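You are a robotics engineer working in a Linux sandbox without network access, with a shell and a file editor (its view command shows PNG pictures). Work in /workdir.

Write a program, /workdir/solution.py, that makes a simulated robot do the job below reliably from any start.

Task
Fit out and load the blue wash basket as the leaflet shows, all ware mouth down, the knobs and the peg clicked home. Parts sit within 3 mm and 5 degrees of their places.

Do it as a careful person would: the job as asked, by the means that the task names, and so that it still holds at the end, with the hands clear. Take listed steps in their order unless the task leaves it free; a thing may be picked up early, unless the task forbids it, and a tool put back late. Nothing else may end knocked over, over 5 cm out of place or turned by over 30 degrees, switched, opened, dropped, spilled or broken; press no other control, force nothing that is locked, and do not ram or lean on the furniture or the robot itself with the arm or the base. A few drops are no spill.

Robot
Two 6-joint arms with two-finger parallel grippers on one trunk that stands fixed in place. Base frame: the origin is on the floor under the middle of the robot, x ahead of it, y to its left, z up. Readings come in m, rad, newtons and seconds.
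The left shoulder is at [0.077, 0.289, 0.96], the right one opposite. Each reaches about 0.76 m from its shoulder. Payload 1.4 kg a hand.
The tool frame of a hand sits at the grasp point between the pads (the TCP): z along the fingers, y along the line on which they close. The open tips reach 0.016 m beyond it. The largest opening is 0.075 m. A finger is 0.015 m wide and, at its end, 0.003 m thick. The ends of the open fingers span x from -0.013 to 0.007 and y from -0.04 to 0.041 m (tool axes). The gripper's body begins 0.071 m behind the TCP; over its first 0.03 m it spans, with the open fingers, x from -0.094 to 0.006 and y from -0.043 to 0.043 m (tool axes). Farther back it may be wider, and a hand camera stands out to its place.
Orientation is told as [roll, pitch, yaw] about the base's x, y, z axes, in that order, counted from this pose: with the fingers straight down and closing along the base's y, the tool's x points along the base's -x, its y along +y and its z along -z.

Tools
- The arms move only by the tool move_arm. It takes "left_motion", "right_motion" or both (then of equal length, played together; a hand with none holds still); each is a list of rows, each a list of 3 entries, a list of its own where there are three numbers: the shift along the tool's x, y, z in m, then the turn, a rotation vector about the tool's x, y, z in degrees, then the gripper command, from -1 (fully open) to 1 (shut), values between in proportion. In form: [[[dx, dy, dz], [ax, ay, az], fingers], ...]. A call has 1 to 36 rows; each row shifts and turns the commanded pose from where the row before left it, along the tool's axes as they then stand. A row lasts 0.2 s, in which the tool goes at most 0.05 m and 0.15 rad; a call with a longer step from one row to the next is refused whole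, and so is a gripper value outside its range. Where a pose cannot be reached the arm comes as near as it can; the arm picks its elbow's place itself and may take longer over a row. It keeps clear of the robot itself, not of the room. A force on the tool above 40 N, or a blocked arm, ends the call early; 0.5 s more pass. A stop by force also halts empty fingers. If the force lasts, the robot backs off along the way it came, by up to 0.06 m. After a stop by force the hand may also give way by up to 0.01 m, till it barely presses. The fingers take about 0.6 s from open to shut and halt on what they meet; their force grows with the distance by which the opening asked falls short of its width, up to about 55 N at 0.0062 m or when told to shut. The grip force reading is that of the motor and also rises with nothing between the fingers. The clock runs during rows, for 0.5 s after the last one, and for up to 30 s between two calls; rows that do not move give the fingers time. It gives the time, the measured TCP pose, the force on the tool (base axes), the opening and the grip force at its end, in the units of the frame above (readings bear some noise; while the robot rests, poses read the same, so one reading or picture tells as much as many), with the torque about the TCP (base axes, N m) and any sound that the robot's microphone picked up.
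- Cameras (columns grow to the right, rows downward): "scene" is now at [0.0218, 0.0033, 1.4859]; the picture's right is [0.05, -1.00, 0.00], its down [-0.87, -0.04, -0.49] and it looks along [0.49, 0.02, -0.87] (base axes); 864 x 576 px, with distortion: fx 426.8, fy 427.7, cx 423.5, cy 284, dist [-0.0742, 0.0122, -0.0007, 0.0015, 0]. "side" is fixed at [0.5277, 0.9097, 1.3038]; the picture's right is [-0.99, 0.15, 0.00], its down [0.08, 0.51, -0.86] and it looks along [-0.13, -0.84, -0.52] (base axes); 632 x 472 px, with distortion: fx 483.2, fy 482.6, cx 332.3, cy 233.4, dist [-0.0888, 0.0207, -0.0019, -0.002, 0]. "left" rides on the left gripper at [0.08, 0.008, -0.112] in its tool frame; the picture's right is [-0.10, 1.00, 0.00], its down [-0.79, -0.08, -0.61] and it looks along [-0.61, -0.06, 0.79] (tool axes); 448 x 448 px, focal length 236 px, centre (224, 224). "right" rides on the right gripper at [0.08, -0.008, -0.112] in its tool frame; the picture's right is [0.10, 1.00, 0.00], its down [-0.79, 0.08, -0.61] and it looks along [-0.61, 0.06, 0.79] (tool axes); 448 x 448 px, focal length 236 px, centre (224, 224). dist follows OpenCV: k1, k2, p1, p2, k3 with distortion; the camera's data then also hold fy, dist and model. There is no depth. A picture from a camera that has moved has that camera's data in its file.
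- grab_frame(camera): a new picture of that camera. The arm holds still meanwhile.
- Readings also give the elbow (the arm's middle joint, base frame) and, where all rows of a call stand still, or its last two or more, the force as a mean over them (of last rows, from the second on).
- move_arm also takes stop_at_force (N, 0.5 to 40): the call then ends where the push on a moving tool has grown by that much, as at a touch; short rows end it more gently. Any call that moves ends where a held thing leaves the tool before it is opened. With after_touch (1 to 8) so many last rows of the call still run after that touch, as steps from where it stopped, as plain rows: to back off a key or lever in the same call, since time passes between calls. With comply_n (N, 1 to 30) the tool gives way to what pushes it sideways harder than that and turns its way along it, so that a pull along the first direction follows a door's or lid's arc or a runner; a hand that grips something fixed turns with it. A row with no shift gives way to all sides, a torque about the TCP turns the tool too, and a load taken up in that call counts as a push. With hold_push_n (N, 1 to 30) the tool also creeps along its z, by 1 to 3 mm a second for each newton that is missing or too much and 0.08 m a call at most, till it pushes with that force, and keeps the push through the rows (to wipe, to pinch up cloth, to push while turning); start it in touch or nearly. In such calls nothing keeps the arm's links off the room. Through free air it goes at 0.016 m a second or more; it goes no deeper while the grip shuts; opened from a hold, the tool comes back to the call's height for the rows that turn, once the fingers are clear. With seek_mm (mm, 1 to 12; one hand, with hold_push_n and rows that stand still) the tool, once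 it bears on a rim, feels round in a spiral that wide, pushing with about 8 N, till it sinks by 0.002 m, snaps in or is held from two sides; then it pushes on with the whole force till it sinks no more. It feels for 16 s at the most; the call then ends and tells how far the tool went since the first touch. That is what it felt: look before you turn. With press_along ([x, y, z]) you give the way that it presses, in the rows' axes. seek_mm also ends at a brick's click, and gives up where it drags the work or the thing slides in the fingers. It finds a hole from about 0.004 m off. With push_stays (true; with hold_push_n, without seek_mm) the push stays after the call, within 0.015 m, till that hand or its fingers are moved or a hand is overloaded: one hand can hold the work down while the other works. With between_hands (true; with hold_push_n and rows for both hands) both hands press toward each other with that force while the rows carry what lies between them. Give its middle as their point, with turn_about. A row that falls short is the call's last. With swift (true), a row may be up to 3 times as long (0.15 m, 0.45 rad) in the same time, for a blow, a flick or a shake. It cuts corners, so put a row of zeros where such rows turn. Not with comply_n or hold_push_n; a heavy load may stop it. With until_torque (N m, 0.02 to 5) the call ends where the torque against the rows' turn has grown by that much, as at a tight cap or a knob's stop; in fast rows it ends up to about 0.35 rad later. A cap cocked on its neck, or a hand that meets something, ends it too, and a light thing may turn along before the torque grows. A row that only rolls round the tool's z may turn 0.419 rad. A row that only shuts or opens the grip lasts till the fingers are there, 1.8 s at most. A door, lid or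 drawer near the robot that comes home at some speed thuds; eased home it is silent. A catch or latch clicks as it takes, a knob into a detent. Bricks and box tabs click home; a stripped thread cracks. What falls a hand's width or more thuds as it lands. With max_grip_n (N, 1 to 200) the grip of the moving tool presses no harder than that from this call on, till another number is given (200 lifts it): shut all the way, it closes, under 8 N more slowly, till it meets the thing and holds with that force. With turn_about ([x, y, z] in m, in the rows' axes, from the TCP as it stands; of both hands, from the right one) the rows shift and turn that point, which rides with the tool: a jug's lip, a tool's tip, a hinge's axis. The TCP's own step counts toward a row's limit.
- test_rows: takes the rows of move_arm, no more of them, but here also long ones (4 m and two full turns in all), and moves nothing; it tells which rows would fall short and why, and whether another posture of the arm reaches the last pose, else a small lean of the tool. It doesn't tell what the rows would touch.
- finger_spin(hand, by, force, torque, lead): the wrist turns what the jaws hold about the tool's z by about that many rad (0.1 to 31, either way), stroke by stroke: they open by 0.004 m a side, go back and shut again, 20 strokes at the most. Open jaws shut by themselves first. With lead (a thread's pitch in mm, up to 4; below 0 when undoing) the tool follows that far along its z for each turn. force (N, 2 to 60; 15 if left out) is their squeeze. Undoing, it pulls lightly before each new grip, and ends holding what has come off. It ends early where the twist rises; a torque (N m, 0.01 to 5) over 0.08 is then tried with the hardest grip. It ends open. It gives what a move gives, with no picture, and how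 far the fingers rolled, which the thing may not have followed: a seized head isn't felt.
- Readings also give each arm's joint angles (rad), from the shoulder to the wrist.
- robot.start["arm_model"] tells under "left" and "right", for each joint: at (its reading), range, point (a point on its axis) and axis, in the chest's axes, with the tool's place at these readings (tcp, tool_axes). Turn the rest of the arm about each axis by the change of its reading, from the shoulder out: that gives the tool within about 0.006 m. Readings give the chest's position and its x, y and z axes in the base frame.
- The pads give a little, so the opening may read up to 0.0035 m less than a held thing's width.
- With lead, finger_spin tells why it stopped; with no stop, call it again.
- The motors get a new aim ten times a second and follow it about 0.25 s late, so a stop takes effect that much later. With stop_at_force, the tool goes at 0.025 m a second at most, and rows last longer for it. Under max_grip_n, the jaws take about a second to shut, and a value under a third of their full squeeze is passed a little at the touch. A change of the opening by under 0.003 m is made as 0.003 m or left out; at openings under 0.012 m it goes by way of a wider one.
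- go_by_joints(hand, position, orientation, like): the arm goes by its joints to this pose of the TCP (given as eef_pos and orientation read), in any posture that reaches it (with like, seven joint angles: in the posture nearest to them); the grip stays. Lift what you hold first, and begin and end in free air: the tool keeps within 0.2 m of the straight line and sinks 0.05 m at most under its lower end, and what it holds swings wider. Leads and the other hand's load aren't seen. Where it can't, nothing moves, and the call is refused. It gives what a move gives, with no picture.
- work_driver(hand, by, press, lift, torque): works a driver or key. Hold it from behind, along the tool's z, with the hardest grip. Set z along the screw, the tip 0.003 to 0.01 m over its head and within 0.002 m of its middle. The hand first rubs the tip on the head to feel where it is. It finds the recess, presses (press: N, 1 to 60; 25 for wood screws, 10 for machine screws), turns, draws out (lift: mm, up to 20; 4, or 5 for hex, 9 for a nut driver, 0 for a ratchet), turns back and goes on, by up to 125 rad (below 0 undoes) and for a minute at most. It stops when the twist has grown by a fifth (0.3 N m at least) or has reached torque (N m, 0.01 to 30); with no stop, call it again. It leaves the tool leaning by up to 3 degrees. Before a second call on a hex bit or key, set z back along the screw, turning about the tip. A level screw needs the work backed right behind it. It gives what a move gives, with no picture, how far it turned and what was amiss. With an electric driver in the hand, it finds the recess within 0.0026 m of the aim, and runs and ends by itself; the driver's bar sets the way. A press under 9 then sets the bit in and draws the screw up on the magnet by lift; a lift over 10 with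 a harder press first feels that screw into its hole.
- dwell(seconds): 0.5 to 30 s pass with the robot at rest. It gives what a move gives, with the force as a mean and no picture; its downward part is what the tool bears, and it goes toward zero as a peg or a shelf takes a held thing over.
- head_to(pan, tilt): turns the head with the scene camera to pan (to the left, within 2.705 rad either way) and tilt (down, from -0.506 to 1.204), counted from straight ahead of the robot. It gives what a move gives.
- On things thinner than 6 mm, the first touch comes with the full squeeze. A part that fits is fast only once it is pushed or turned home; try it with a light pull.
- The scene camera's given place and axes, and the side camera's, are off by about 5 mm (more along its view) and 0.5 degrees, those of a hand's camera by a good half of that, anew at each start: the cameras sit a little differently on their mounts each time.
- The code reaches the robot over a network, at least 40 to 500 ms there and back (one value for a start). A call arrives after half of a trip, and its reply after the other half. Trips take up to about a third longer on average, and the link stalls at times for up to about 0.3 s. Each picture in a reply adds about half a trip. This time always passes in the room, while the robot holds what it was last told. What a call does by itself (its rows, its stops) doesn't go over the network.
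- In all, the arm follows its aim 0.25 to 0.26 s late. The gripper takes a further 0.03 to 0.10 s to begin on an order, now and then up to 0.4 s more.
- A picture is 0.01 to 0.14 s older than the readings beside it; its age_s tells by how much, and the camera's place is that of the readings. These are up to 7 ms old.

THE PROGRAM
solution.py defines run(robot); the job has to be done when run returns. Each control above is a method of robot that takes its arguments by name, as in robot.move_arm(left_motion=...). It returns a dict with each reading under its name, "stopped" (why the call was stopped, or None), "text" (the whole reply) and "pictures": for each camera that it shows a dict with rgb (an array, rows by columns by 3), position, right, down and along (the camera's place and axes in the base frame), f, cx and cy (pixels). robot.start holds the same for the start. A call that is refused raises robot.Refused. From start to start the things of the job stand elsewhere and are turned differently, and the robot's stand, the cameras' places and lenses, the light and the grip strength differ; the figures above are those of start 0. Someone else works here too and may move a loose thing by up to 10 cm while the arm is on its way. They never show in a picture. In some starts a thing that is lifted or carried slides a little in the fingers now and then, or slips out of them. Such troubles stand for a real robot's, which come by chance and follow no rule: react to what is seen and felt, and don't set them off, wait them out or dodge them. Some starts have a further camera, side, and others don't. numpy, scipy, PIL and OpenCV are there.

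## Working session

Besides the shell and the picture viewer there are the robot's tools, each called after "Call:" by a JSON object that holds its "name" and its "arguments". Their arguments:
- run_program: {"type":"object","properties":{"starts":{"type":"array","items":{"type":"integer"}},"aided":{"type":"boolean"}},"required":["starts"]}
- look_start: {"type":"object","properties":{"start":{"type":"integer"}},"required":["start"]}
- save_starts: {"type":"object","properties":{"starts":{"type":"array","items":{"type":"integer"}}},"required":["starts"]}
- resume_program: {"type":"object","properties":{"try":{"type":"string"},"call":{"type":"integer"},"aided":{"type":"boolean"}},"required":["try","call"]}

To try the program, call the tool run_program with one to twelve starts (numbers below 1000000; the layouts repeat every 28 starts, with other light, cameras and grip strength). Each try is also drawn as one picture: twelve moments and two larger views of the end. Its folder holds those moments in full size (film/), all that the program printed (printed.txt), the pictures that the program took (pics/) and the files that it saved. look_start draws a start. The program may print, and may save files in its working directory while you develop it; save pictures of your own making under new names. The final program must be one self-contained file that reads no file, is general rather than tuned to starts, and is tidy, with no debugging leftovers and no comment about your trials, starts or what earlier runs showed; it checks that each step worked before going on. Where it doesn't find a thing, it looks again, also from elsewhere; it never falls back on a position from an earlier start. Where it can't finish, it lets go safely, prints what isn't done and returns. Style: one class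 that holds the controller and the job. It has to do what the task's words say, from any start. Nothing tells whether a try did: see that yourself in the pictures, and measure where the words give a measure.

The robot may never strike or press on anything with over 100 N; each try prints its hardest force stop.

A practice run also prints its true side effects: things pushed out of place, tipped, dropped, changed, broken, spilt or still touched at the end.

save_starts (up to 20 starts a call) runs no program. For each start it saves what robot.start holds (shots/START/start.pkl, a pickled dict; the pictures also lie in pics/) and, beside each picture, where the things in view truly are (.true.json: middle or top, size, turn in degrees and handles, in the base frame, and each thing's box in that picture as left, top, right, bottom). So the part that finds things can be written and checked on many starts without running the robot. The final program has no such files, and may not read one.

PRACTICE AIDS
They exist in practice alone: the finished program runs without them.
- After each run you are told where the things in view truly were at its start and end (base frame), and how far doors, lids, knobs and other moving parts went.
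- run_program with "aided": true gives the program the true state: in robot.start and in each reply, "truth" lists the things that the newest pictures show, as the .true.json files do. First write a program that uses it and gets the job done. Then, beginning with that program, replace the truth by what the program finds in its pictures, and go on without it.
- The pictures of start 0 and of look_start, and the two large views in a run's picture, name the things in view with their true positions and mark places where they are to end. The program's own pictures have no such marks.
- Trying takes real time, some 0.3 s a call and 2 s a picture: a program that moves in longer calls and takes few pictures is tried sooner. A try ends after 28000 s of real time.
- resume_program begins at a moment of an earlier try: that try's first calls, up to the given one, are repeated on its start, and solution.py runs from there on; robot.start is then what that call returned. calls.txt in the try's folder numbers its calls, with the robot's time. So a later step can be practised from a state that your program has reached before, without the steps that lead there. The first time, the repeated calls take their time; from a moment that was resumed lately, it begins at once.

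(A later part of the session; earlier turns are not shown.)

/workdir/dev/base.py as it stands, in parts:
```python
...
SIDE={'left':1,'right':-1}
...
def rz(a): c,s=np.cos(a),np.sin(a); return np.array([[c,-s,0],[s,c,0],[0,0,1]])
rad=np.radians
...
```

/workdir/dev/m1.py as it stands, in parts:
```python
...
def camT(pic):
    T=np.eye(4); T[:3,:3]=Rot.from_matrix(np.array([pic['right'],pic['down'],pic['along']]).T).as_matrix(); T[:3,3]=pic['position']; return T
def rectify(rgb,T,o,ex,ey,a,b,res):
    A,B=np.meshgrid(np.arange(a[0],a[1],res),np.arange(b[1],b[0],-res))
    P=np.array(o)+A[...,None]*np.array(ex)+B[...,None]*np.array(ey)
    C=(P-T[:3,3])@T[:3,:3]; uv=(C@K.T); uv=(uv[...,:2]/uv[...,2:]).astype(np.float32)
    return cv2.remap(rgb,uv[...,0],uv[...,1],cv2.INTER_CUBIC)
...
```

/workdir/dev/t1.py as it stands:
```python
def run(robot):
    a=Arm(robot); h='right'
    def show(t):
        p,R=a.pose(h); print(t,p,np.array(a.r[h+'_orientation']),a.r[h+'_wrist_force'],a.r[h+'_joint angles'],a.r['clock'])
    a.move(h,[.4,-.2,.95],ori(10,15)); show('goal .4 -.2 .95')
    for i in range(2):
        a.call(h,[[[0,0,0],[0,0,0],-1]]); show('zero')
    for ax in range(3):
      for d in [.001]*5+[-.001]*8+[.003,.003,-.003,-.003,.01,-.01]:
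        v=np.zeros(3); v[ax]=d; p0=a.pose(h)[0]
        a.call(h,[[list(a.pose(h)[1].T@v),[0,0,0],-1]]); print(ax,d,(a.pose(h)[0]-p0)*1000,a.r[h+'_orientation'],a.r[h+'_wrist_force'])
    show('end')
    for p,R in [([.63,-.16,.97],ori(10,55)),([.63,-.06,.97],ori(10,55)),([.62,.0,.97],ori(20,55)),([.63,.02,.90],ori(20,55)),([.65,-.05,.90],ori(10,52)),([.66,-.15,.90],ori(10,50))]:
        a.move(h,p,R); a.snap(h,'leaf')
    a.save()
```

View /workdir/v/a.png

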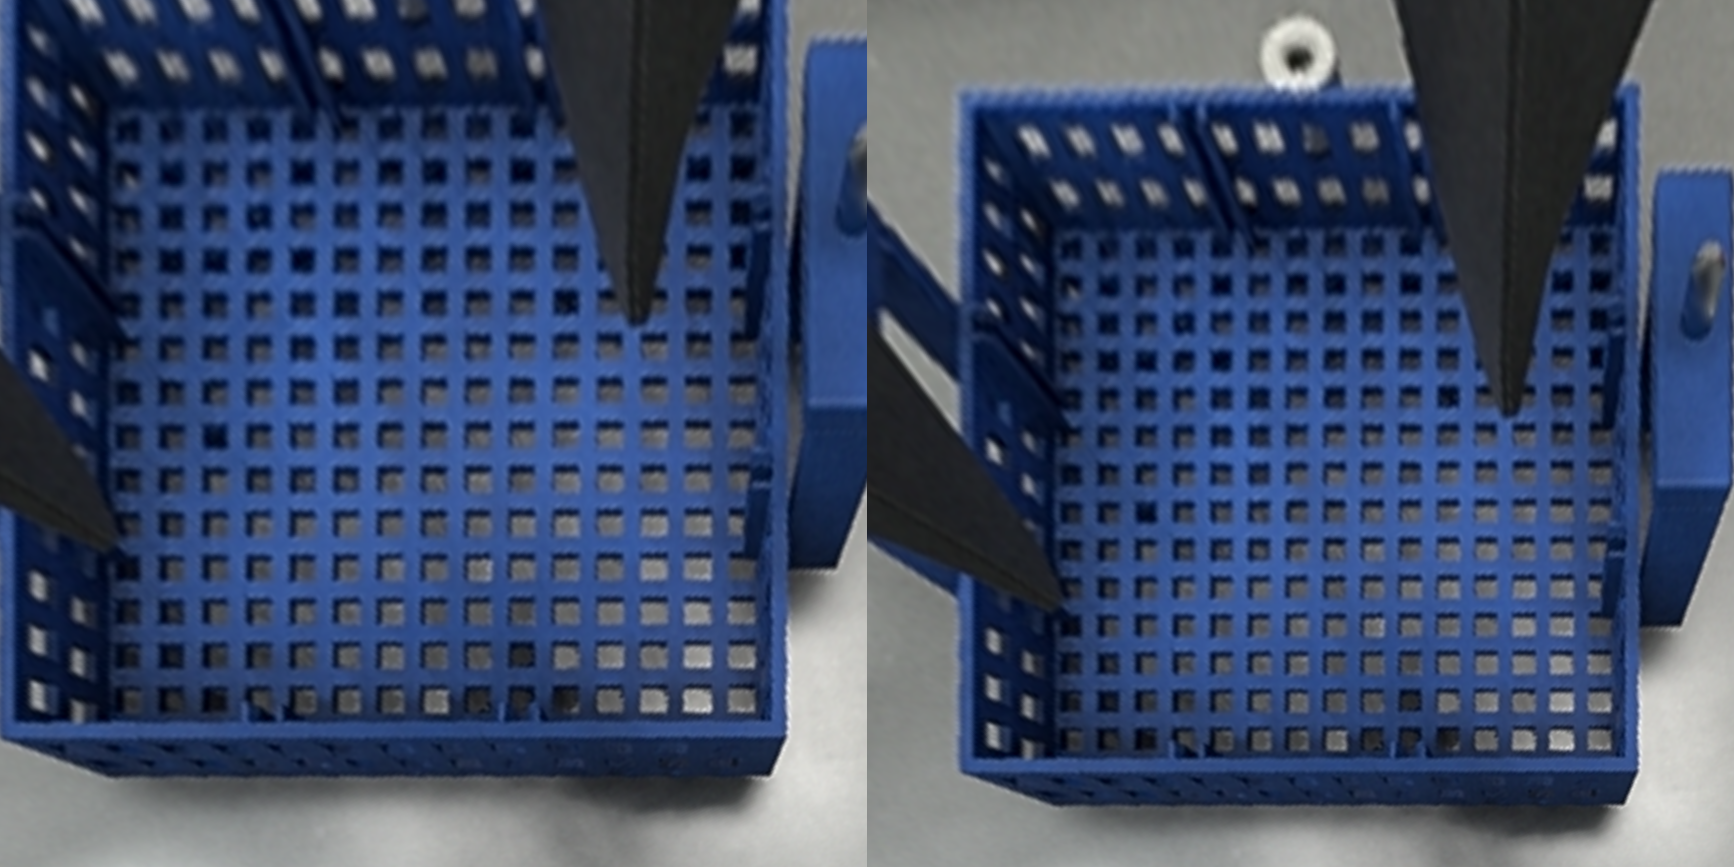

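```bash
cd /workdir; cat > dev/vis0.py <<'E'
import sys; sys.path.insert(0,'/workdir')
from dev.base import *
from dev.m1 import camT,rectify,K
F=236.3
def pix(C): return C[...,:2]/C[...,2:]*F+223.5
def inv(T):
    I=np.eye(4); I[:3,:3]=T[:3,:3].T; I[:3,3]=-T[:3,:3].T@T[:3,3]; return I
def ap(T,P): return P@T[:3,:3].T+T[:3,3]
def expT(x):
    T=np.eye(4); T[:3,:3]=Rot.from_rotvec(x[3:6]).as_matrix(); T[:3,3]=x[:3]; return T
def logT(T): return np.r_[T[:3,3],Rot.from_matrix(T[:3,:3]).as_rotvec()]
def samp(img,uv):
    s=uv.shape[:-1]; u=uv.reshape(-1,2).astype(np.float32); n=len(u); pad=(-n)%256
    u=np.vstack([u,np.zeros((pad,2),np.float32)]).reshape(-1,256,2)
    o=cv2.remap(img,u,None,cv2.INTER_LINEAR,borderMode=cv2.BORDER_REPLICATE)
    return o.reshape((-1,)+img.shape[2:])[:n].reshape(s+img.shape[2:])
def seg(a,b,out,n):
    a,b=np.array(a,float),np.array(b,float); t=(np.arange(n)+.5)/n
    return np.c_[a+t[:,None]*(b-a),np.tile((b-a)/np.linalg.norm(b-a),(n,1)),np.tile(out,(n,1))]
def rect(x0,x1,y0,y1,z,nx,ny,s=1):
    return np.vstack([seg([x0,y0,z],[x1,y0,z],[0,-s,0],nx),seg([x0,y1,z],[x1,y1,z],[0,s,0],nx),seg([x0,y0,z],[x0,y1,z],[-s,0,0],ny),seg([x1,y0,z],[x1,y1,z],[s,0,0],ny)])
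def blocked(c,P,boxes):
    d=(c-P); d[np.abs(d)<1e-9]=1e-9; hit=np.zeros(len(P),bool)
    for b in boxes:
        t0=(np.array(b[0::2])-P)/d; t1=(np.array(b[1::2])-P)/d
        a=np.minimum(t0,t1).max(1); e=np.maximum(t0,t1).min(1)
        hit|=(e>np.maximum(a,.004))&(a<1)
    return hit
def normals(C,E):
    P=ap(C,E[:,:3]); uv=pix(P); t=pix(ap(C,E[:,:3]+1e-4*E[:,3:6]))-uv; o=pix(ap(C,E[:,:3]+1e-4*E[:,6:9]))-uv
    n=np.c_[t[:,1],-t[:,0]]; n/=np.linalg.norm(n,axis=1)[:,None]+1e-12; n*=np.sign((n*o).sum(1))[:,None]
    return uv,n,P[:,2]
def measure(img,uv,n,r):
    s=np.arange(-r-1,r+1.01,.5); v=samp(img,uv[:,None]+s[None,:,None]*n[:,None])
    g=v[:,:-2]-v[:,2:]; s=s[1:-1]
    w=g*np.exp(-.5*(s/r)**2); k=np.clip(w.argmax(1),1,len(s)-2); i=np.arange(len(k))
    a,b,c=g[i,k-1],g[i,k],g[i,k+1]; d=np.clip(.5*(a-c)/np.minimum(a-2*b+c,-1e-6),-1,1)
    return s[k]+.5*d,np.where((b>=a)&(b>=c),b,0)
FING={'right':[[(448,448),(448,330),(410,318),(385,275),(300,195),(284,195),(284,312),(235,305),(165,305),(172,185),(160,185),(80,250),(35,320),(0,330),(0,448)]],
      'left':[[(448,448),(448,330),(425,325),(390,270),(295,188),(282,188),(294,310),(235,312),(168,320),(170,198),(155,198),(90,260),(45,320),(0,330),(0,448)]]}
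def fmask(h):
    m=np.ones((448,448),np.uint8); cv2.fillPoly(m,[np.array(FING[h][0])],0); m[:3]=0; m[:,:3]=0; m[:,-3:]=0; return m.astype(np.float32)
def blue(rgb):
    f=rgb.astype(np.float32); return cv2.GaussianBlur(f[...,2]-f[...,0],(0,0),.6)
def draw(rgb,uv,sc=3,col=(255,255,0)):
    im=cv2.resize(rgb,None,fx=sc,fy=sc,interpolation=cv2.INTER_CUBIC)
    for p in uv: cv2.circle(im,tuple(np.round(((p+.5)*sc-.5)*16).astype(int)),16,col,-1,cv2.LINE_AA,4)
    return im
E
cat > dev/m2.py <<'E'
from vis0 import *
from scipy.optimize import least_squares
L=[e for e in pickle.load(open('runs/006_start1/log.pkl','rb'))]
idx=[1,2,3,4,5,6,7,8,9,10,11,12,34,35,36,37,38,39]
names='pitch hole zf zr ri ro hx0 hx1 hy zh'.split()
g=np.array([.01312,.008,.004,.040,.098,.1015,.104,.1215,.038,.08])
def model(g):
    pitch,hole,zf,zr,ri,ro,hx0,hx1,hy,zh=g; E=[]
    for i in range(-7,8):
        for j in range(-7,8): E.append(rect(i*pitch-hole/2,i*pitch+hole/2,j*pitch-hole/2,j*pitch+hole/2,zf,1,1,-1))
    E+=[rect(-ro,ro,-ro,ro,zr,40,40),rect(-ri,ri,-ri,ri,zr,40,40,-1),rect(hx0,hx1,-hy,hy,zh,4,16),rect(-hx1,-hx0,-hy,hy,zh,4,16)]
    return np.vstack(E)
def boxes(g):
    pitch,hole,zf,zr,ri,ro,hx0,hx1,hy,zh=g
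    return [(ri,ro,-ro,ro,0,zr),(-ro,-ri,-ro,ro,0,zr),(-ro,ro,ri,ro,0,zr),(-ro,ro,-ro,-ri,0,zr),(hx0,hx1,-hy,hy,0,zh),(-hx1,-hx0,-hy,hy,0,zh)]
def fit(e,C,E,bx,sched):
    img=blue(e['pic']['rgb']); m=fmask(e['cam'])
    for r in sched:
        uv,n,z=normals(C,E); v=(z>.03)&(samp(m,uv)>.99)&~blocked(inv(C)[:3,3],E[:,:3],bx)
        d,s=measure(img,uv[v],n[v],r); ok=s>6
        I=np.where(v)[0][ok]; tgt=uv[I]+d[ok,None]*n[I]; nn=n[I]; w=np.minimum(s[ok]/25,1)
        f=lambda x:((pix(ap(C@expT(x),E[I,:3]))-tgt)*nn).sum(1)*w
        o=least_squares(f,np.zeros(6),loss='cauchy',f_scale=r/4,x_scale=[.001]*3+[.01]*3,max_nfev=8); C=C@expT(o.x)
    res=f(np.zeros(6)*0) if 0 else o.fun/w
    return C,I,tgt,nn,w,(w*(np.abs(res)<.7)).sum()/v.sum()
if __name__=='__main__':
    B=np.eye(4); B[:3,:3]=rz(rad(89)); B[:3,3]=[.506,-.012,.74]
    E=model(g); bx=boxes(g); Cs={}
    rng=np.random.default_rng(0)
    for i in idx:
        e=L[i]; T=camT(e['pic']); tcp=np.array(e['r'][e['cam']+'_eef_pos']); best=None
        az=np.arctan2(tcp[1]-.3*SIDE[e['cam']],tcp[0]-.06)
        for k in range(40):
            D=np.eye(4); D[:3,:3]=Rot.from_rotvec(rz(az)@(rad([0,-3,0])+rng.normal(size=3)*rad([2,2.5,2]))).as_matrix(); D[:3,3]=tcp-D[:3,:3]@tcp+rng.normal(size=3)*.004
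            try: o=fit(e,inv(D@T)@B,np.vstack([E[:900:7],E[900:]]),bx,[14,10,7,5,3,2])
            except Exception as x: continue
            if best is None or o[-1]>best[-1]: best=o
        o=fit(e,best[0],E,bx,[3,2,2]); Cs[i]=o[0]
        D=B@inv(o[0])@inv(T); print(i,e['cam'],round(o[-1],2),(ap(D,tcp)-tcp)*1000,rz(-az)@np.degrees(logT(D)[3:]),flush=True)
    pickle.dump(Cs,open('dev/Cs.pkl','wb'))
E
time python3 dev/m2.py
```

```text
1 right 0.48 [ 2.208   5.0243 -6.6773] [-1.6999 -4.4021  0.921 ]
2 right 0.47 [-0.268   5.4669 -1.4688] [-1.553  -3.9041  0.748 ]
3 right 0.45 [0.2524 4.4751 1.2053] [-1.5225 -4.1711  0.4575]
4 right 0.45 [ 1.4116  4.9213 -3.686 ] [-1.937  -4.2325  0.8192]
5 right 0.45 [ 1.7089  6.6026 -2.5239] [-2.0807 -4.3655  0.455 ]
6 right 0.53 [ 2.2023 10.2443 -3.778 ] [-2.029  -4.0315  0.6756]
7 right 0.4 [ -8.1549  -0.1636 -14.0044] [-0.6359 -1.7279  0.9212]
8 right 0.45 [ 0.676 10.445 -1.527] [-2.1517 -4.4104  0.7975]
9 right 0.43 [-2.5503  4.3651 -3.7866] [-2.3204 -4.2137  1.029 ]
10 right 0.53 [-4.8287  5.7585 -0.6434] [-2.0546 -4.2148  1.0246]
11 right 0.36 [-0.1276  4.7805 -3.0575] [-1.9579 -4.7532  0.5711]
12 right 0.46 [0.4289 7.2064 1.8408] [-1.6061 -4.4183  0.5974]
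34 left 0.36 [ -5.2047  -2.1357 -10.6468] [-2.2803 -0.4902  3.1336]
35 left 0.31 [-1.5081  6.0178 -9.9065] [-3.2778  0.8894  3.0608]
36 left 0.43 [ -3.388   -9.1824 -15.4112] [-2.3666  0.5771  3.0685]
37 left 0.09 [ -4.9618 -43.3081  -9.2524] [16.0469 16.3996  0.8714]
38 left 0.39 [ 6.3497 -1.2271  3.0951] [-3.1428 -2.209   2.0598]
39 left 0.47 [ 0.7199  0.3128 -6.5677] [-2.5135  0.3591  2.9798]
real	0m41.886s
user	0m41.630s
sys	0m0.349s
```

```bash
cd /workdir; cat > dev/m3.py <<'E'
from m2 import *
Cs=pickle.load(open('dev/Cs.pkl','rb')); ids=[1,2,3,4,5,6,8,9,10,11,12,39]
for it in range(4):
    E=model(g); bx=boxes(g); M={i:fit(L[i],Cs[i],E,bx,[3,2] if it<2 else [1.5]) for i in ids}
    def f(x):
        gg=g+x[:10]; E=model(gg); r=[[(gg[7]-.1215)*1e6,(gg[2]-.004)*1e6]]
        for k,i in enumerate(ids):
            C,I,t,n,w,_=M[i]; r.append(((pix(ap(C@expT(x[10+6*k:16+6*k]),E[I,:3]))-t)*n).sum(1)*w)
        return np.concatenate(r)
    o=least_squares(f,np.zeros(10+6*len(ids)),loss='soft_l1',f_scale=.3,x_scale='jac',max_nfev=10)
    g=g+o.x[:10]
    for k,i in enumerate(ids): Cs[i]=M[i][0]@expT(o.x[10+6*k:16+6*k])
    print(dict(zip(names,np.round(g*1000,2).tolist())),np.median(np.abs(o.fun)),[round(float(M[i][-1]),2) for i in ids])
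pickle.dump((g,Cs,ids),open('dev/Cs2.pkl','wb'))
ims=[]
for i in (4,5):
    E=model(g); uv,n,z=normals(Cs[i],E); v=(z>.03)&~blocked(inv(Cs[i])[:3,3],E[:,:3],boxes(g))
    ims.append(draw(L[i]['pic']['rgb'],uv[v],4)[:1000][::-1,::-1])
cv2.imwrite('v/a.png',np.vstack(ims)[...,::-1])
E
time python3 dev/m3.py
```

```text
{'pitch': 13.11, 'hole': 7.58, 'zf': 4.0, 'zr': 42.04, 'ri': 96.62, 'ro': 100.79, 'hx0': -41257791.08, 'hx1': 121.5, 'hy': 746.06, 'zh': 78.97} 0.12824525432306472 [0.49, 0.45, 0.46, 0.45, 0.45, 0.52, 0.46, 0.45, 0.53, 0.37, 0.46, 0.46]
{'pitch': 13.11, 'hole': 7.58, 'zf': 4.0, 'zr': 42.04, 'ri': 96.62, 'ro': 100.79, 'hx0': -41257791.08, 'hx1': 121.5, 'hy': 1550.08, 'zh': 78.97} 2.0135195594184196e-07 [0.0, 0.0, 0.05, 0.0, 0.0, 0.0, 0.0, 0.0, 0.0, 0.0, 0.0, 0.0]Traceback (most recent call last):
  File "/workdir/dev/m3.py", line 4, in <module>
    E=model(g); bx=boxes(g); M={i:fit(L[i],Cs[i],E,bx,[3,2] if it<2 else [1.5]) for i in ids}
                                  ~~~^^^^^^^^^^^^^^^^^^^^^^^^^^^^^^^^^^^^^^^^^^
  File "/workdir/dev/m2.py", line 20, in fit
    d,s=measure(img,uv[v],n[v],r); ok=s>6
        ~~~~~~~^^^^^^^^^^^^^^^^^^
  File "/workdir/dev/vis0.py", line 34, in measure
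    s=np.arange(-r-1,r+1.01,.5); v=samp(img,uv[:,None]+s[None,:,None]*n[:,None])
                                   ~~~~^^^^^^^^^^^^^^^^^^^^^^^^^^^^^^^^^^^^^^^^^
  File "/workdir/dev/vis0.py", line 15, in samp
    o=cv2.remap(img,u,None,cv2.INTER_LINEAR,borderMode=cv2.BORDER_REPLICATE)
cv2.error: OpenCV(4.12.0) /io/opencv/modules/imgproc/src/imgwarp.cpp:1703: error: (-215:Assertion failed) !_map1.empty() in function 'remap'


real	0m40.241s
user	0m41.639s
sys	0m0.352s
```

View /workdir/v/a.png

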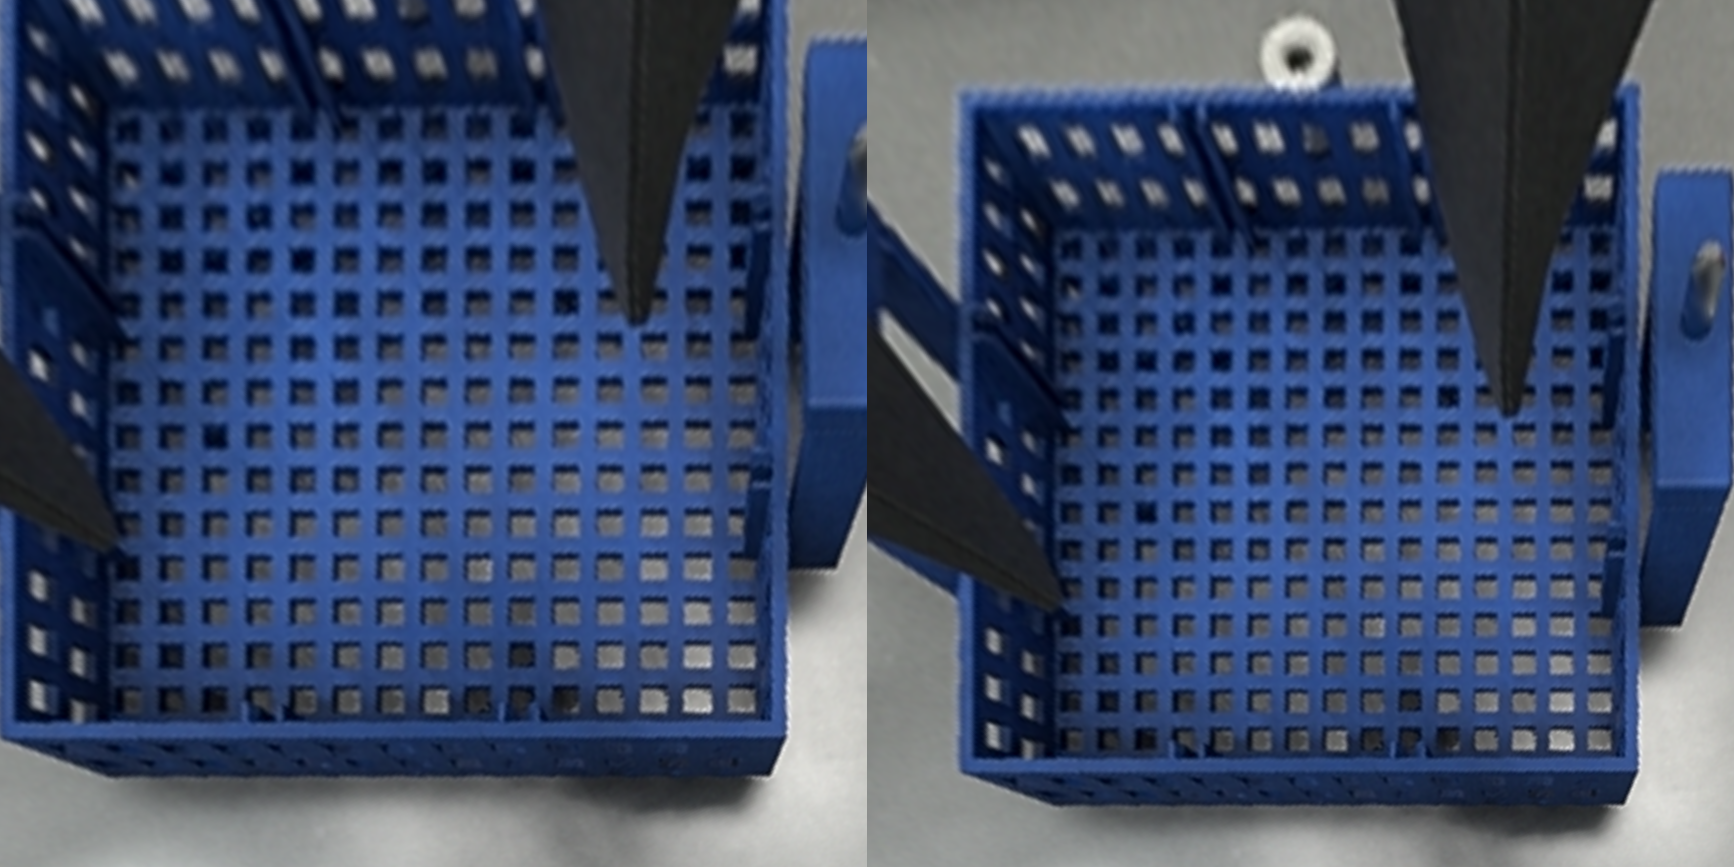

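```bash
cd /workdir; export OMP_NUM_THREADS=1; python3 - <<'E'
s=open('dev/m3.py').read()
s=s.replace("r=[[(gg[7]-.1215)*1e6,(gg[2]-.004)*1e6]]","r=[[(gg[0]-.0131)*1e7,(gg[2]-.004)*1e6],x[:10]*100]").replace("x_scale='jac',max_nfev=10","x_scale=1e-3,max_nfev=4").replace("range(4)","range(3)").replace("it<2","it<1")
s=s[:s.index('ims=[]')]
open('dev/m3.py','w').write(s)
E
time python3 dev/m3.py
cat > dev/m4.py <<'E'
from m2 import *
g,Cs,ids=pickle.load(open('dev/Cs2.pkl','rb'))
def ruled(i,o,ex,ey,a,b,res=.0002,st=.01):
    im=rectify(L[i]['pic']['rgb'],inv(Cs[i]),o,ex,ey,a,b,res); im=(255*(im/255.)**.7).astype(np.uint8)
    for x in np.arange(np.ceil(a[0]/st)*st,a[1],st):
        u=int(round((x-a[0])/res)); cv2.putText(im,str(int(round(x*1000))),(u-10,12),0,.4,(255,255,0),1)
        for y in np.arange(np.ceil(b[0]/st)*st,b[1],st):
            v=int(round((b[1]-y)/res)); cv2.drawMarker(im,(u,v),(255,255,0),0,5)
    for y in np.arange(np.ceil(b[0]/st)*st,b[1],st): cv2.putText(im,str(int(round(y*1000))),(0,int((b[1]-y)/res)+4),0,.4,(255,255,0),1)
    return im
if __name__=='__main__':
    ims=[ruled(i,[.104,0,0],[0,-1,0],[0,0,1],(-.06,.06),(-.005,.11)) for i in (6,8,3)]
    ims2=[ruled(i,[0,0,.08],[0,-1,0],[1,0,0],(-.06,.06),(.08,.14)) for i in (6,8,2)]
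    cv2.imwrite('v/a.png',np.vstack([np.hstack(ims),np.hstack(ims2)])[...,::-1])
E
python3 dev/m4.py
```

```text
{'pitch': 13.12, 'hole': 8.0, 'zf': 4.0, 'zr': 40.0, 'ri': 98.0, 'ro': 101.5, 'hx0': 104.0, 'hx1': 121.5, 'hy': 38.0, 'zh': 80.0} 0.1787284813974507 [0.49, 0.45, 0.46, 0.45, 0.45, 0.52, 0.46, 0.45, 0.53, 0.37, 0.46, 0.46]
{'pitch': 13.12, 'hole': 8.0, 'zf': 4.0, 'zr': 40.0, 'ri': 98.0, 'ro': 101.5, 'hx0': 104.0, 'hx1': 121.5, 'hy': 38.0, 'zh': 80.0} 0.14069057403088972 [0.41, 0.4, 0.42, 0.38, 0.36, 0.45, 0.38, 0.36, 0.45, 0.34, 0.38, 0.41]
{'pitch': 13.12, 'hole': 8.0, 'zf': 4.0, 'zr': 40.0, 'ri': 98.0, 'ro': 101.5, 'hx0': 104.0, 'hx1': 121.5, 'hy': 38.0, 'zh': 80.0} 0.1375026707814156 [0.43, 0.42, 0.4, 0.39, 0.36, 0.47, 0.36, 0.37, 0.43, 0.31, 0.4, 0.41]
real	0m11.649s
user	0m11.209s
sys	0m0.326s
```

View /workdir/v/a.png

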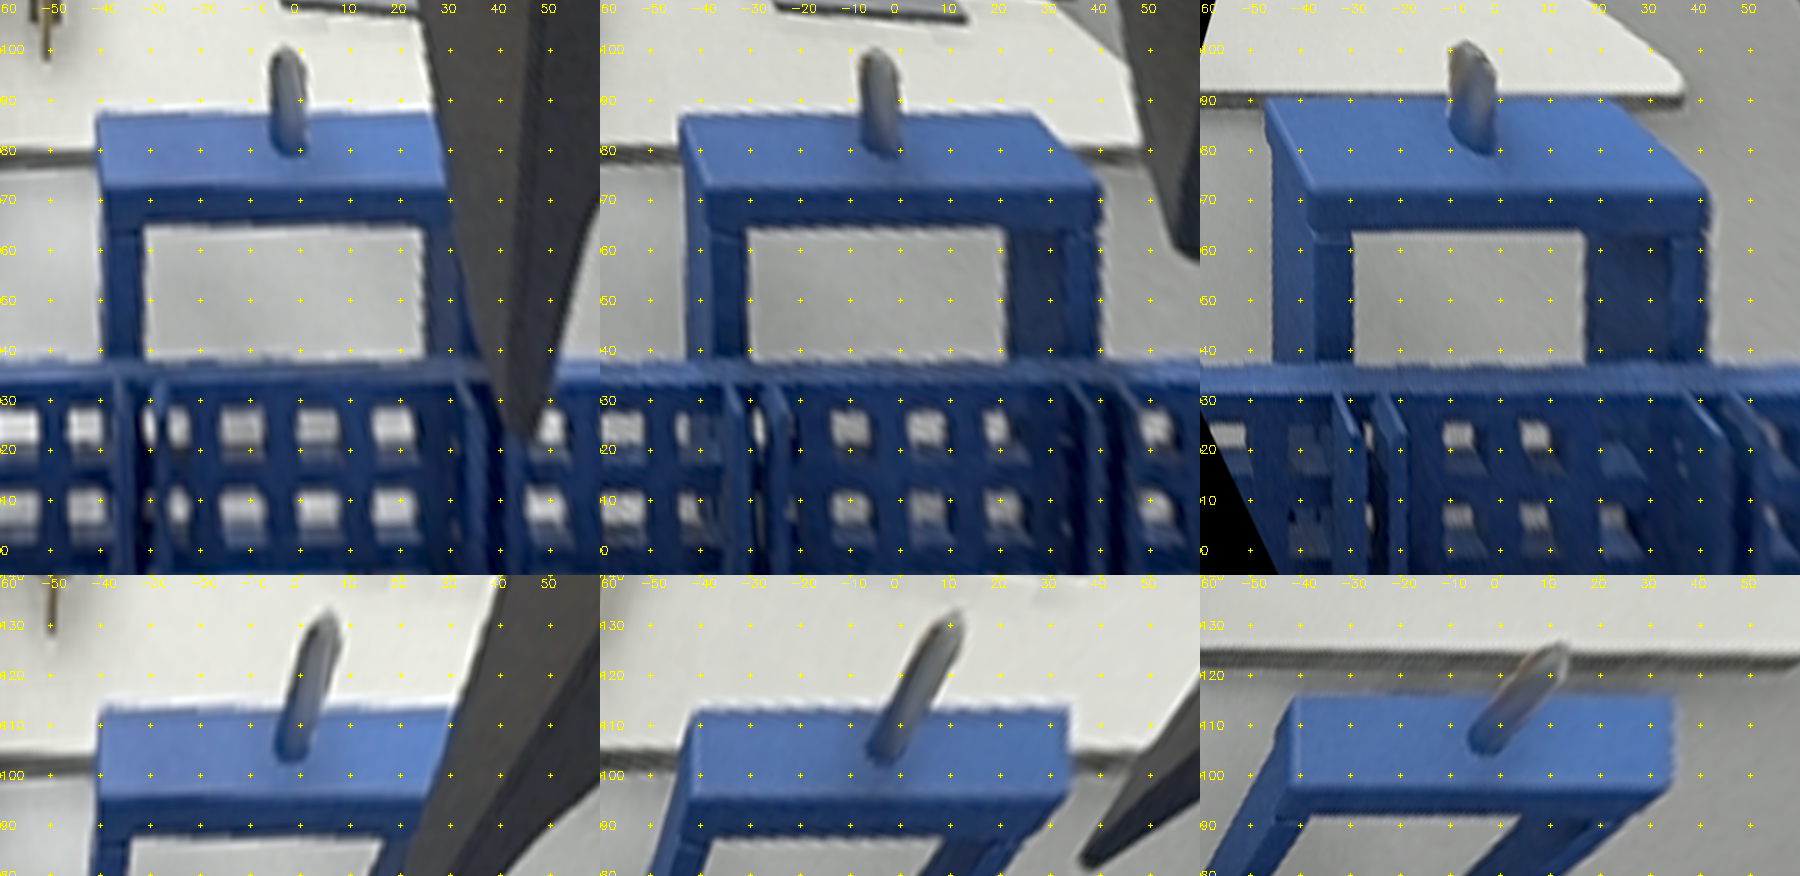

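```bash
cd /workdir; export OMP_NUM_THREADS=1; cat >> dev/vis0.py <<'E'
def gn(f,x,scale,iters=4,eps=1e-6,nprior=0):
    x=np.array(x,float)
    for _ in range(iters):
        r=f(x); J=np.stack([(f(x+eps*e)-r)/eps for e in np.eye(len(x))],1)
        w=1/(1+(r/scale)**2)
        if nprior: w[:nprior]=1
        x=x-np.linalg.solve(J.T@(J*w[:,None])+1e-6*np.eye(len(x)),J.T@(w*r))
    return x,f(x)
E
python3 - <<'E'
s=open('dev/m2.py').read()
s=s.replace("g=np.array([.01312,.008,.004,.040,.098,.1015,.104,.1215,.038,.08])","g=np.array([.0131,.0076,.004,.042,.0966,.1008,.1035,.1215,.039,.074])")
s=s.replace("o=least_squares(f,np.zeros(6),loss='cauchy',f_scale=r/4,x_scale=[.001]*3+[.01]*3,max_nfev=8); C=C@expT(o.x)","x,res=gn(f,np.zeros(6),r/4,3); C=C@expT(x)").replace("res=f(np.zeros(6)*0) if 0 else o.fun/w","res=res/w")
open('dev/m2.py','w').write(s)
s=open('dev/m3.py').read()
s=s.replace("o=least_squares(f,np.zeros(10+6*len(ids)),loss='soft_l1',f_scale=.3,x_scale=1e-3,max_nfev=4)","x,res=gn(f,np.zeros(10+6*len(ids)),.4,2,nprior=12)").replace("o.x","x").replace("o.fun","res").replace("range(3)","range(5)").replace("it<1","it<3").replace("[3,2]","[4,3]")
open('dev/m3.py','w').write(s)
E
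time python3 dev/m3.py
cat > dev/m5.py <<'E'
from m4 import *
ims=[]
for i in (4,5):
    E=model(g); uv,n,z=normals(Cs[i],E); v=(z>.03)&~blocked(inv(Cs[i])[:3,3],E[:,:3],boxes(g))
    ims.append(draw(L[i]['pic']['rgb'],uv[v],4)[:1000][::-1,::-1])
cv2.imwrite('v/a.png',np.vstack(ims)[...,::-1])
E
python3 dev/m5.py
```

```text
{'pitch': 13.1, 'hole': 7.51, 'zf': 4.0, 'zr': 42.24, 'ri': 96.52, 'ro': 100.64, 'hx0': 101.58, 'hx1': 120.38, 'hy': 39.64, 'zh': 74.94} 0.11963979353435916 [0.62, 0.62, 0.61, 0.61, 0.61, 0.66, 0.6, 0.58, 0.68, 0.49, 0.65, 0.61]
{'pitch': 13.1, 'hole': 7.5, 'zf': 4.0, 'zr': 42.25, 'ri': 96.5, 'ro': 100.63, 'hx0': 101.1, 'hx1': 120.22, 'hy': 39.59, 'zh': 75.1} 0.1198217159428732 [0.64, 0.64, 0.63, 0.61, 0.62, 0.65, 0.61, 0.58, 0.68, 0.49, 0.67, 0.62]
{'pitch': 13.1, 'hole': 7.5, 'zf': 4.0, 'zr': 42.27, 'ri': 96.5, 'ro': 100.63, 'hx0': 100.93, 'hx1': 120.21, 'hy': 39.57, 'zh': 75.13} 0.1191679666185474 [0.64, 0.65, 0.64, 0.62, 0.64, 0.65, 0.62, 0.59, 0.68, 0.49, 0.68, 0.64]
{'pitch': 13.1, 'hole': 7.5, 'zf': 4.0, 'zr': 42.24, 'ri': 96.51, 'ro': 100.64, 'hx0': 100.87, 'hx1': 120.24, 'hy': 39.61, 'zh': 75.09} 0.08886350327211315 [0.54, 0.54, 0.53, 0.5, 0.52, 0.51, 0.54, 0.47, 0.54, 0.4, 0.57, 0.49]
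{'pitch': 13.1, 'hole': 7.51, 'zf': 4.0, 'zr': 42.25, 'ri': 96.51, 'ro': 100.63, 'hx0': 100.84, 'hx1': 120.21, 'hy': 39.59, 'zh': 75.1} 0.08702277228040195 [0.54, 0.55, 0.53, 0.5, 0.52, 0.53, 0.53, 0.48, 0.54, 0.39, 0.57, 0.49]
real	0m38.997s
user	0m38.351s
sys	0m0.447s
```

View /workdir/v/a.png

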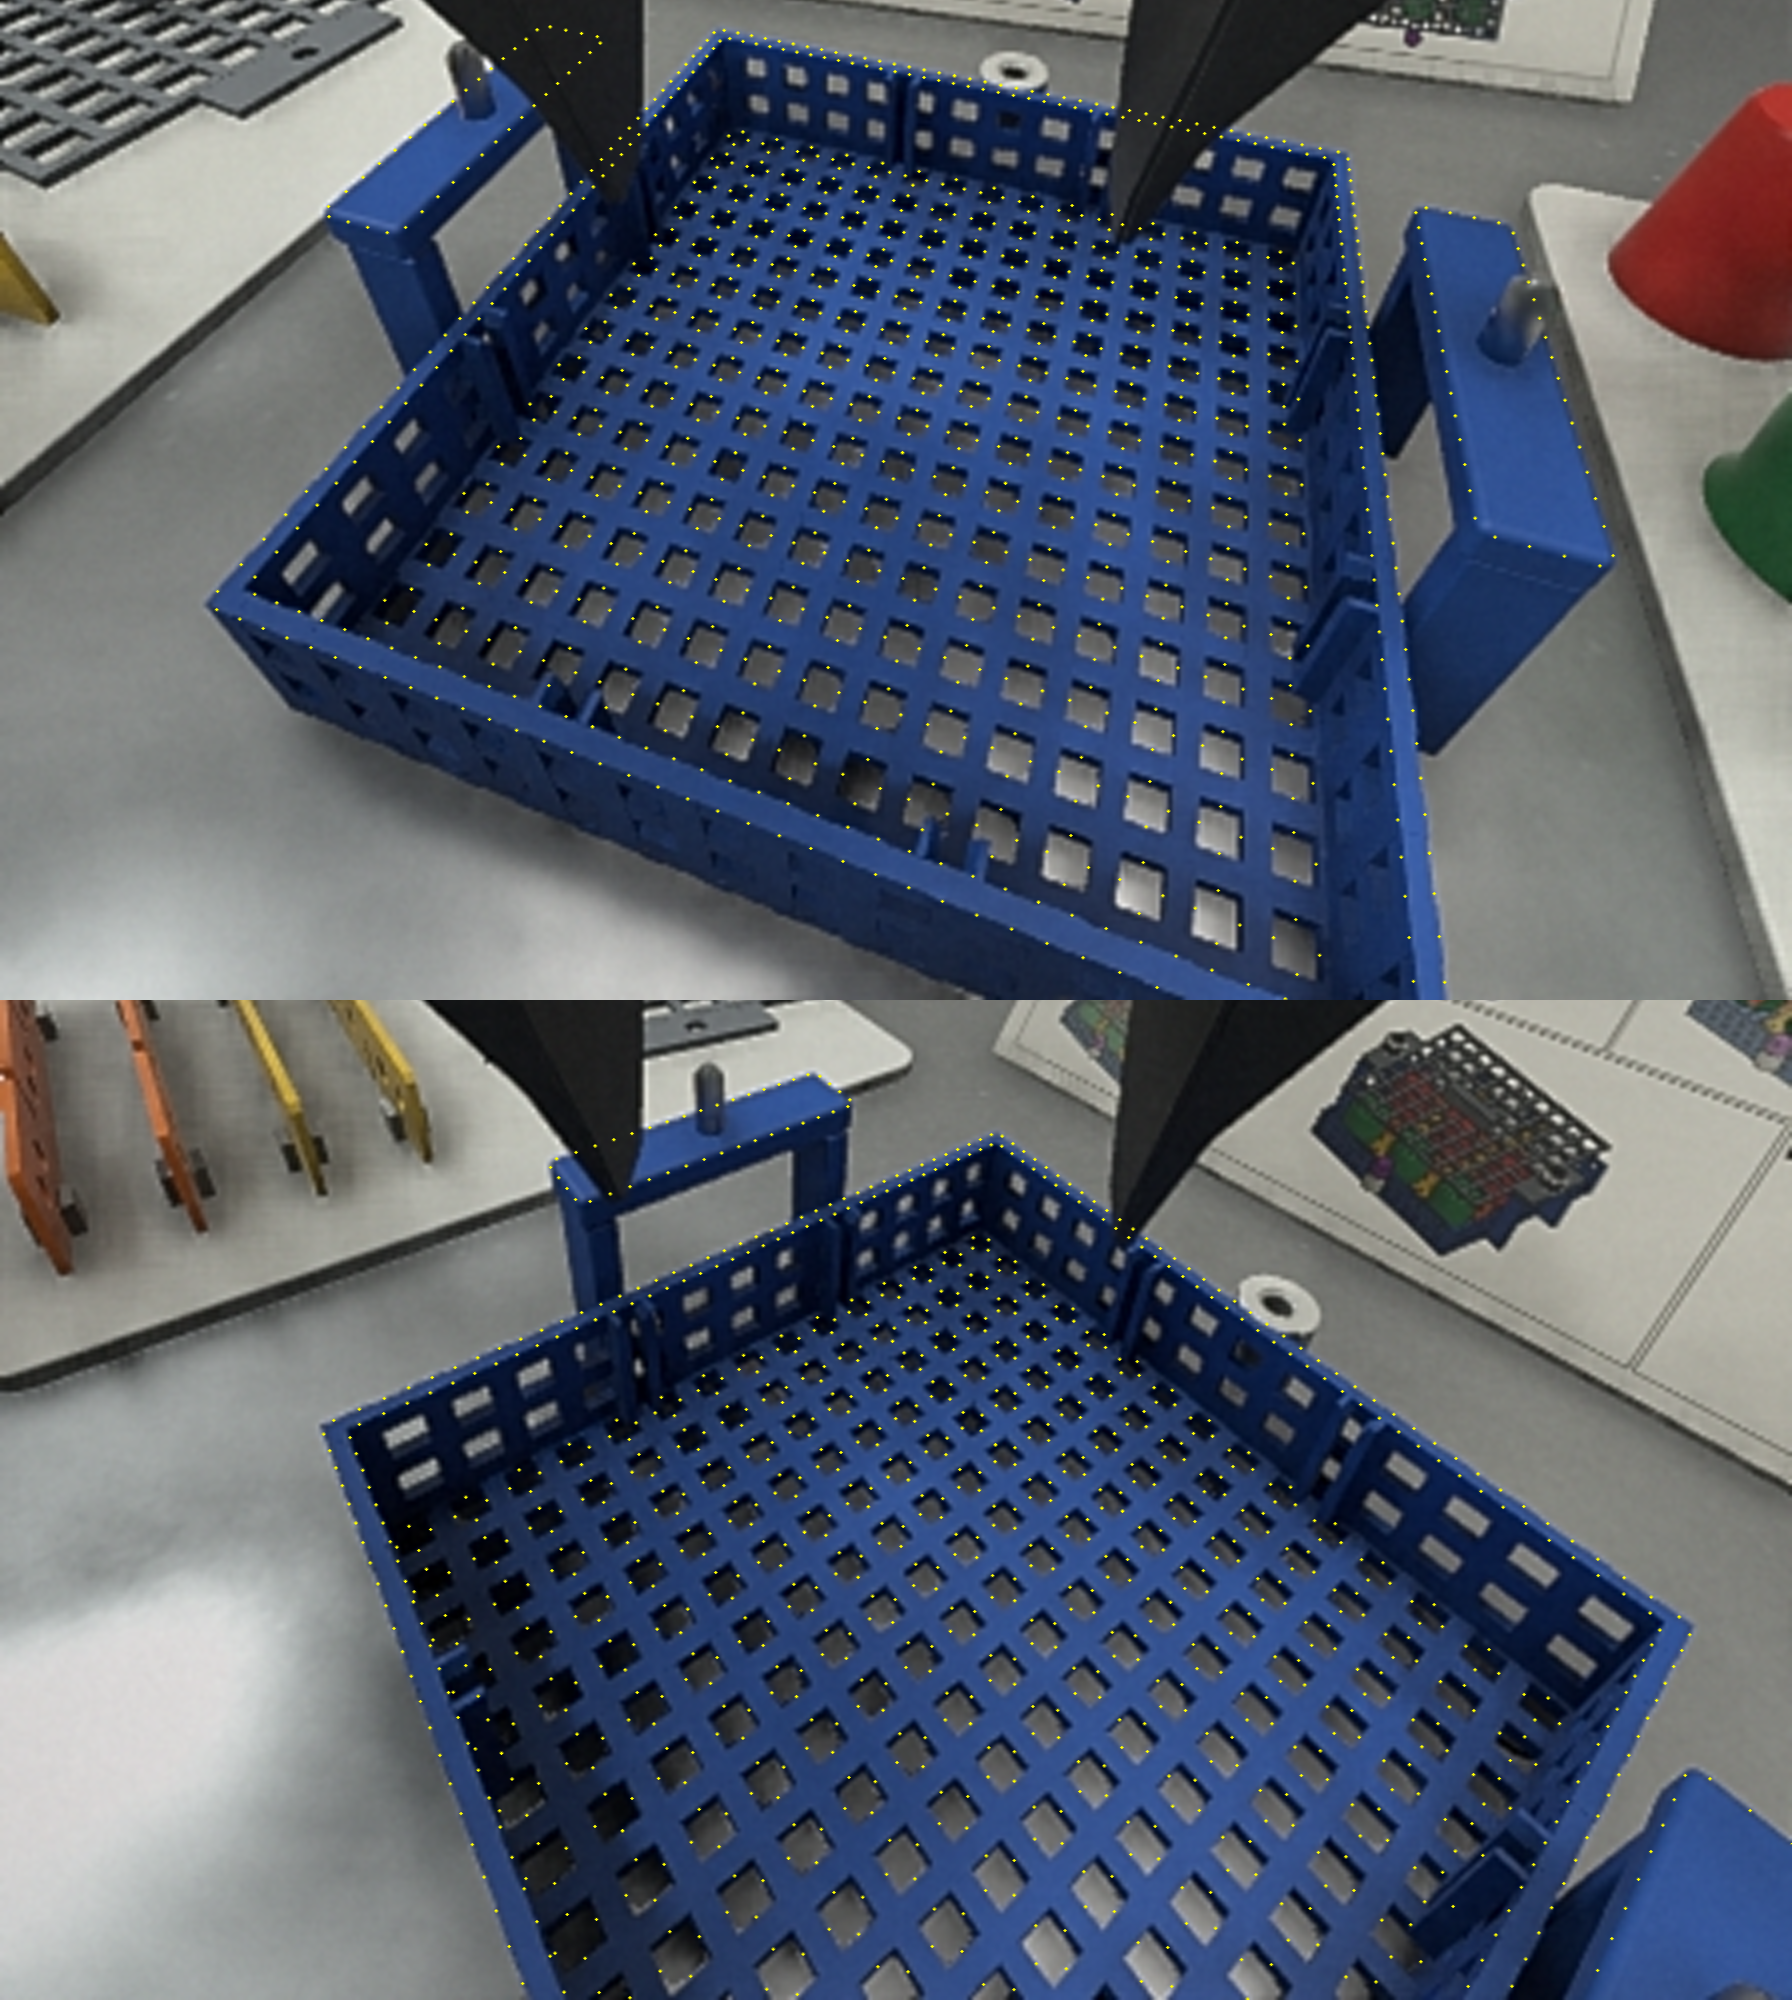

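```bash
cd /workdir; export OMP_NUM_THREADS=1; python3 - <<'E'
import pickle,numpy as np
g,Cs,ids=pickle.load(open('dev/Cs2.pkl','rb'))
s=1.009; g=g*s
for i in Cs: Cs[i][:3,3]*=s
print(g)
pickle.dump((g,Cs,ids),open('dev/Cs2.pkl','wb'))
E
cat > dev/m5.py <<'E'
from m4 import *
for i in ids: print(i,inv(Cs[i])[:3,3])
r1=[ruled(i,[.1115,0,0],[0,-1,0],[0,0,1],(-.015,.015),(.065,.105),.0001,.005) for i in (6,8,3,2,5,12)]
r2=[ruled(i,[0,0,.043],[1,0,0],[0,1,0],(-.015,.015),(-.127,-.097),.0001,.005) for i in (6,8,3,2,5,10)]
r3=[ruled(i,[0,0,.042],[1,0,0],[0,1,0],(.085,.105),(y-.015,y+.015),.0001,.005) for i,y in ((2,.0325),(3,.0325),(6,-.0325),(6,.0325))]+[ruled(i,[0,0,.042],[1,0,0],[0,1,0],(-.105,-.085),(y-.015,y+.015),.0001,.005) for i,y in ((1,.0325),(2,.0325),(3,-.0325),(4,.0325),(4,-.0325))]
r4=[ruled(i,[0,-.0975,0],[-1,0,0],[0,0,1],(-.045,.045),(0,.05),.0001,.005) for i in (3,5)]
W=1800
cv2.imwrite('v/a.png',np.vstack([cv2.copyMakeBorder(np.hstack(r),0,4,0,50,0)[:,:W] for r in (r1,r2,r3,r4)])[...,::-1])
E
python3 dev/m5.py
```

```text
[0.0132179  0.00757427 0.004036   0.04262764 0.0973759  0.10153199
 0.1017469  0.12129049 0.03994564 0.0757787 ]
1 [-0.0758  0.1639  0.2642]
2 [-0.0353  0.1241  0.2509]
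3 [-0.0173  0.1079  0.2082]
4 [-0.0344  0.1443  0.2158]
5 [-0.0694  0.0985  0.2222]
6 [-0.082   0.0583  0.2341]
8 [-0.0558  0.0927  0.2159]
9 [-0.0087  0.1561  0.2261]
10 [-0.0087  0.1245  0.233 ]
11 [-0.0403  0.2215  0.1912]
12 [-0.0543  0.1212  0.2865]
39 [0.0494 0.1354 0.2381]
```

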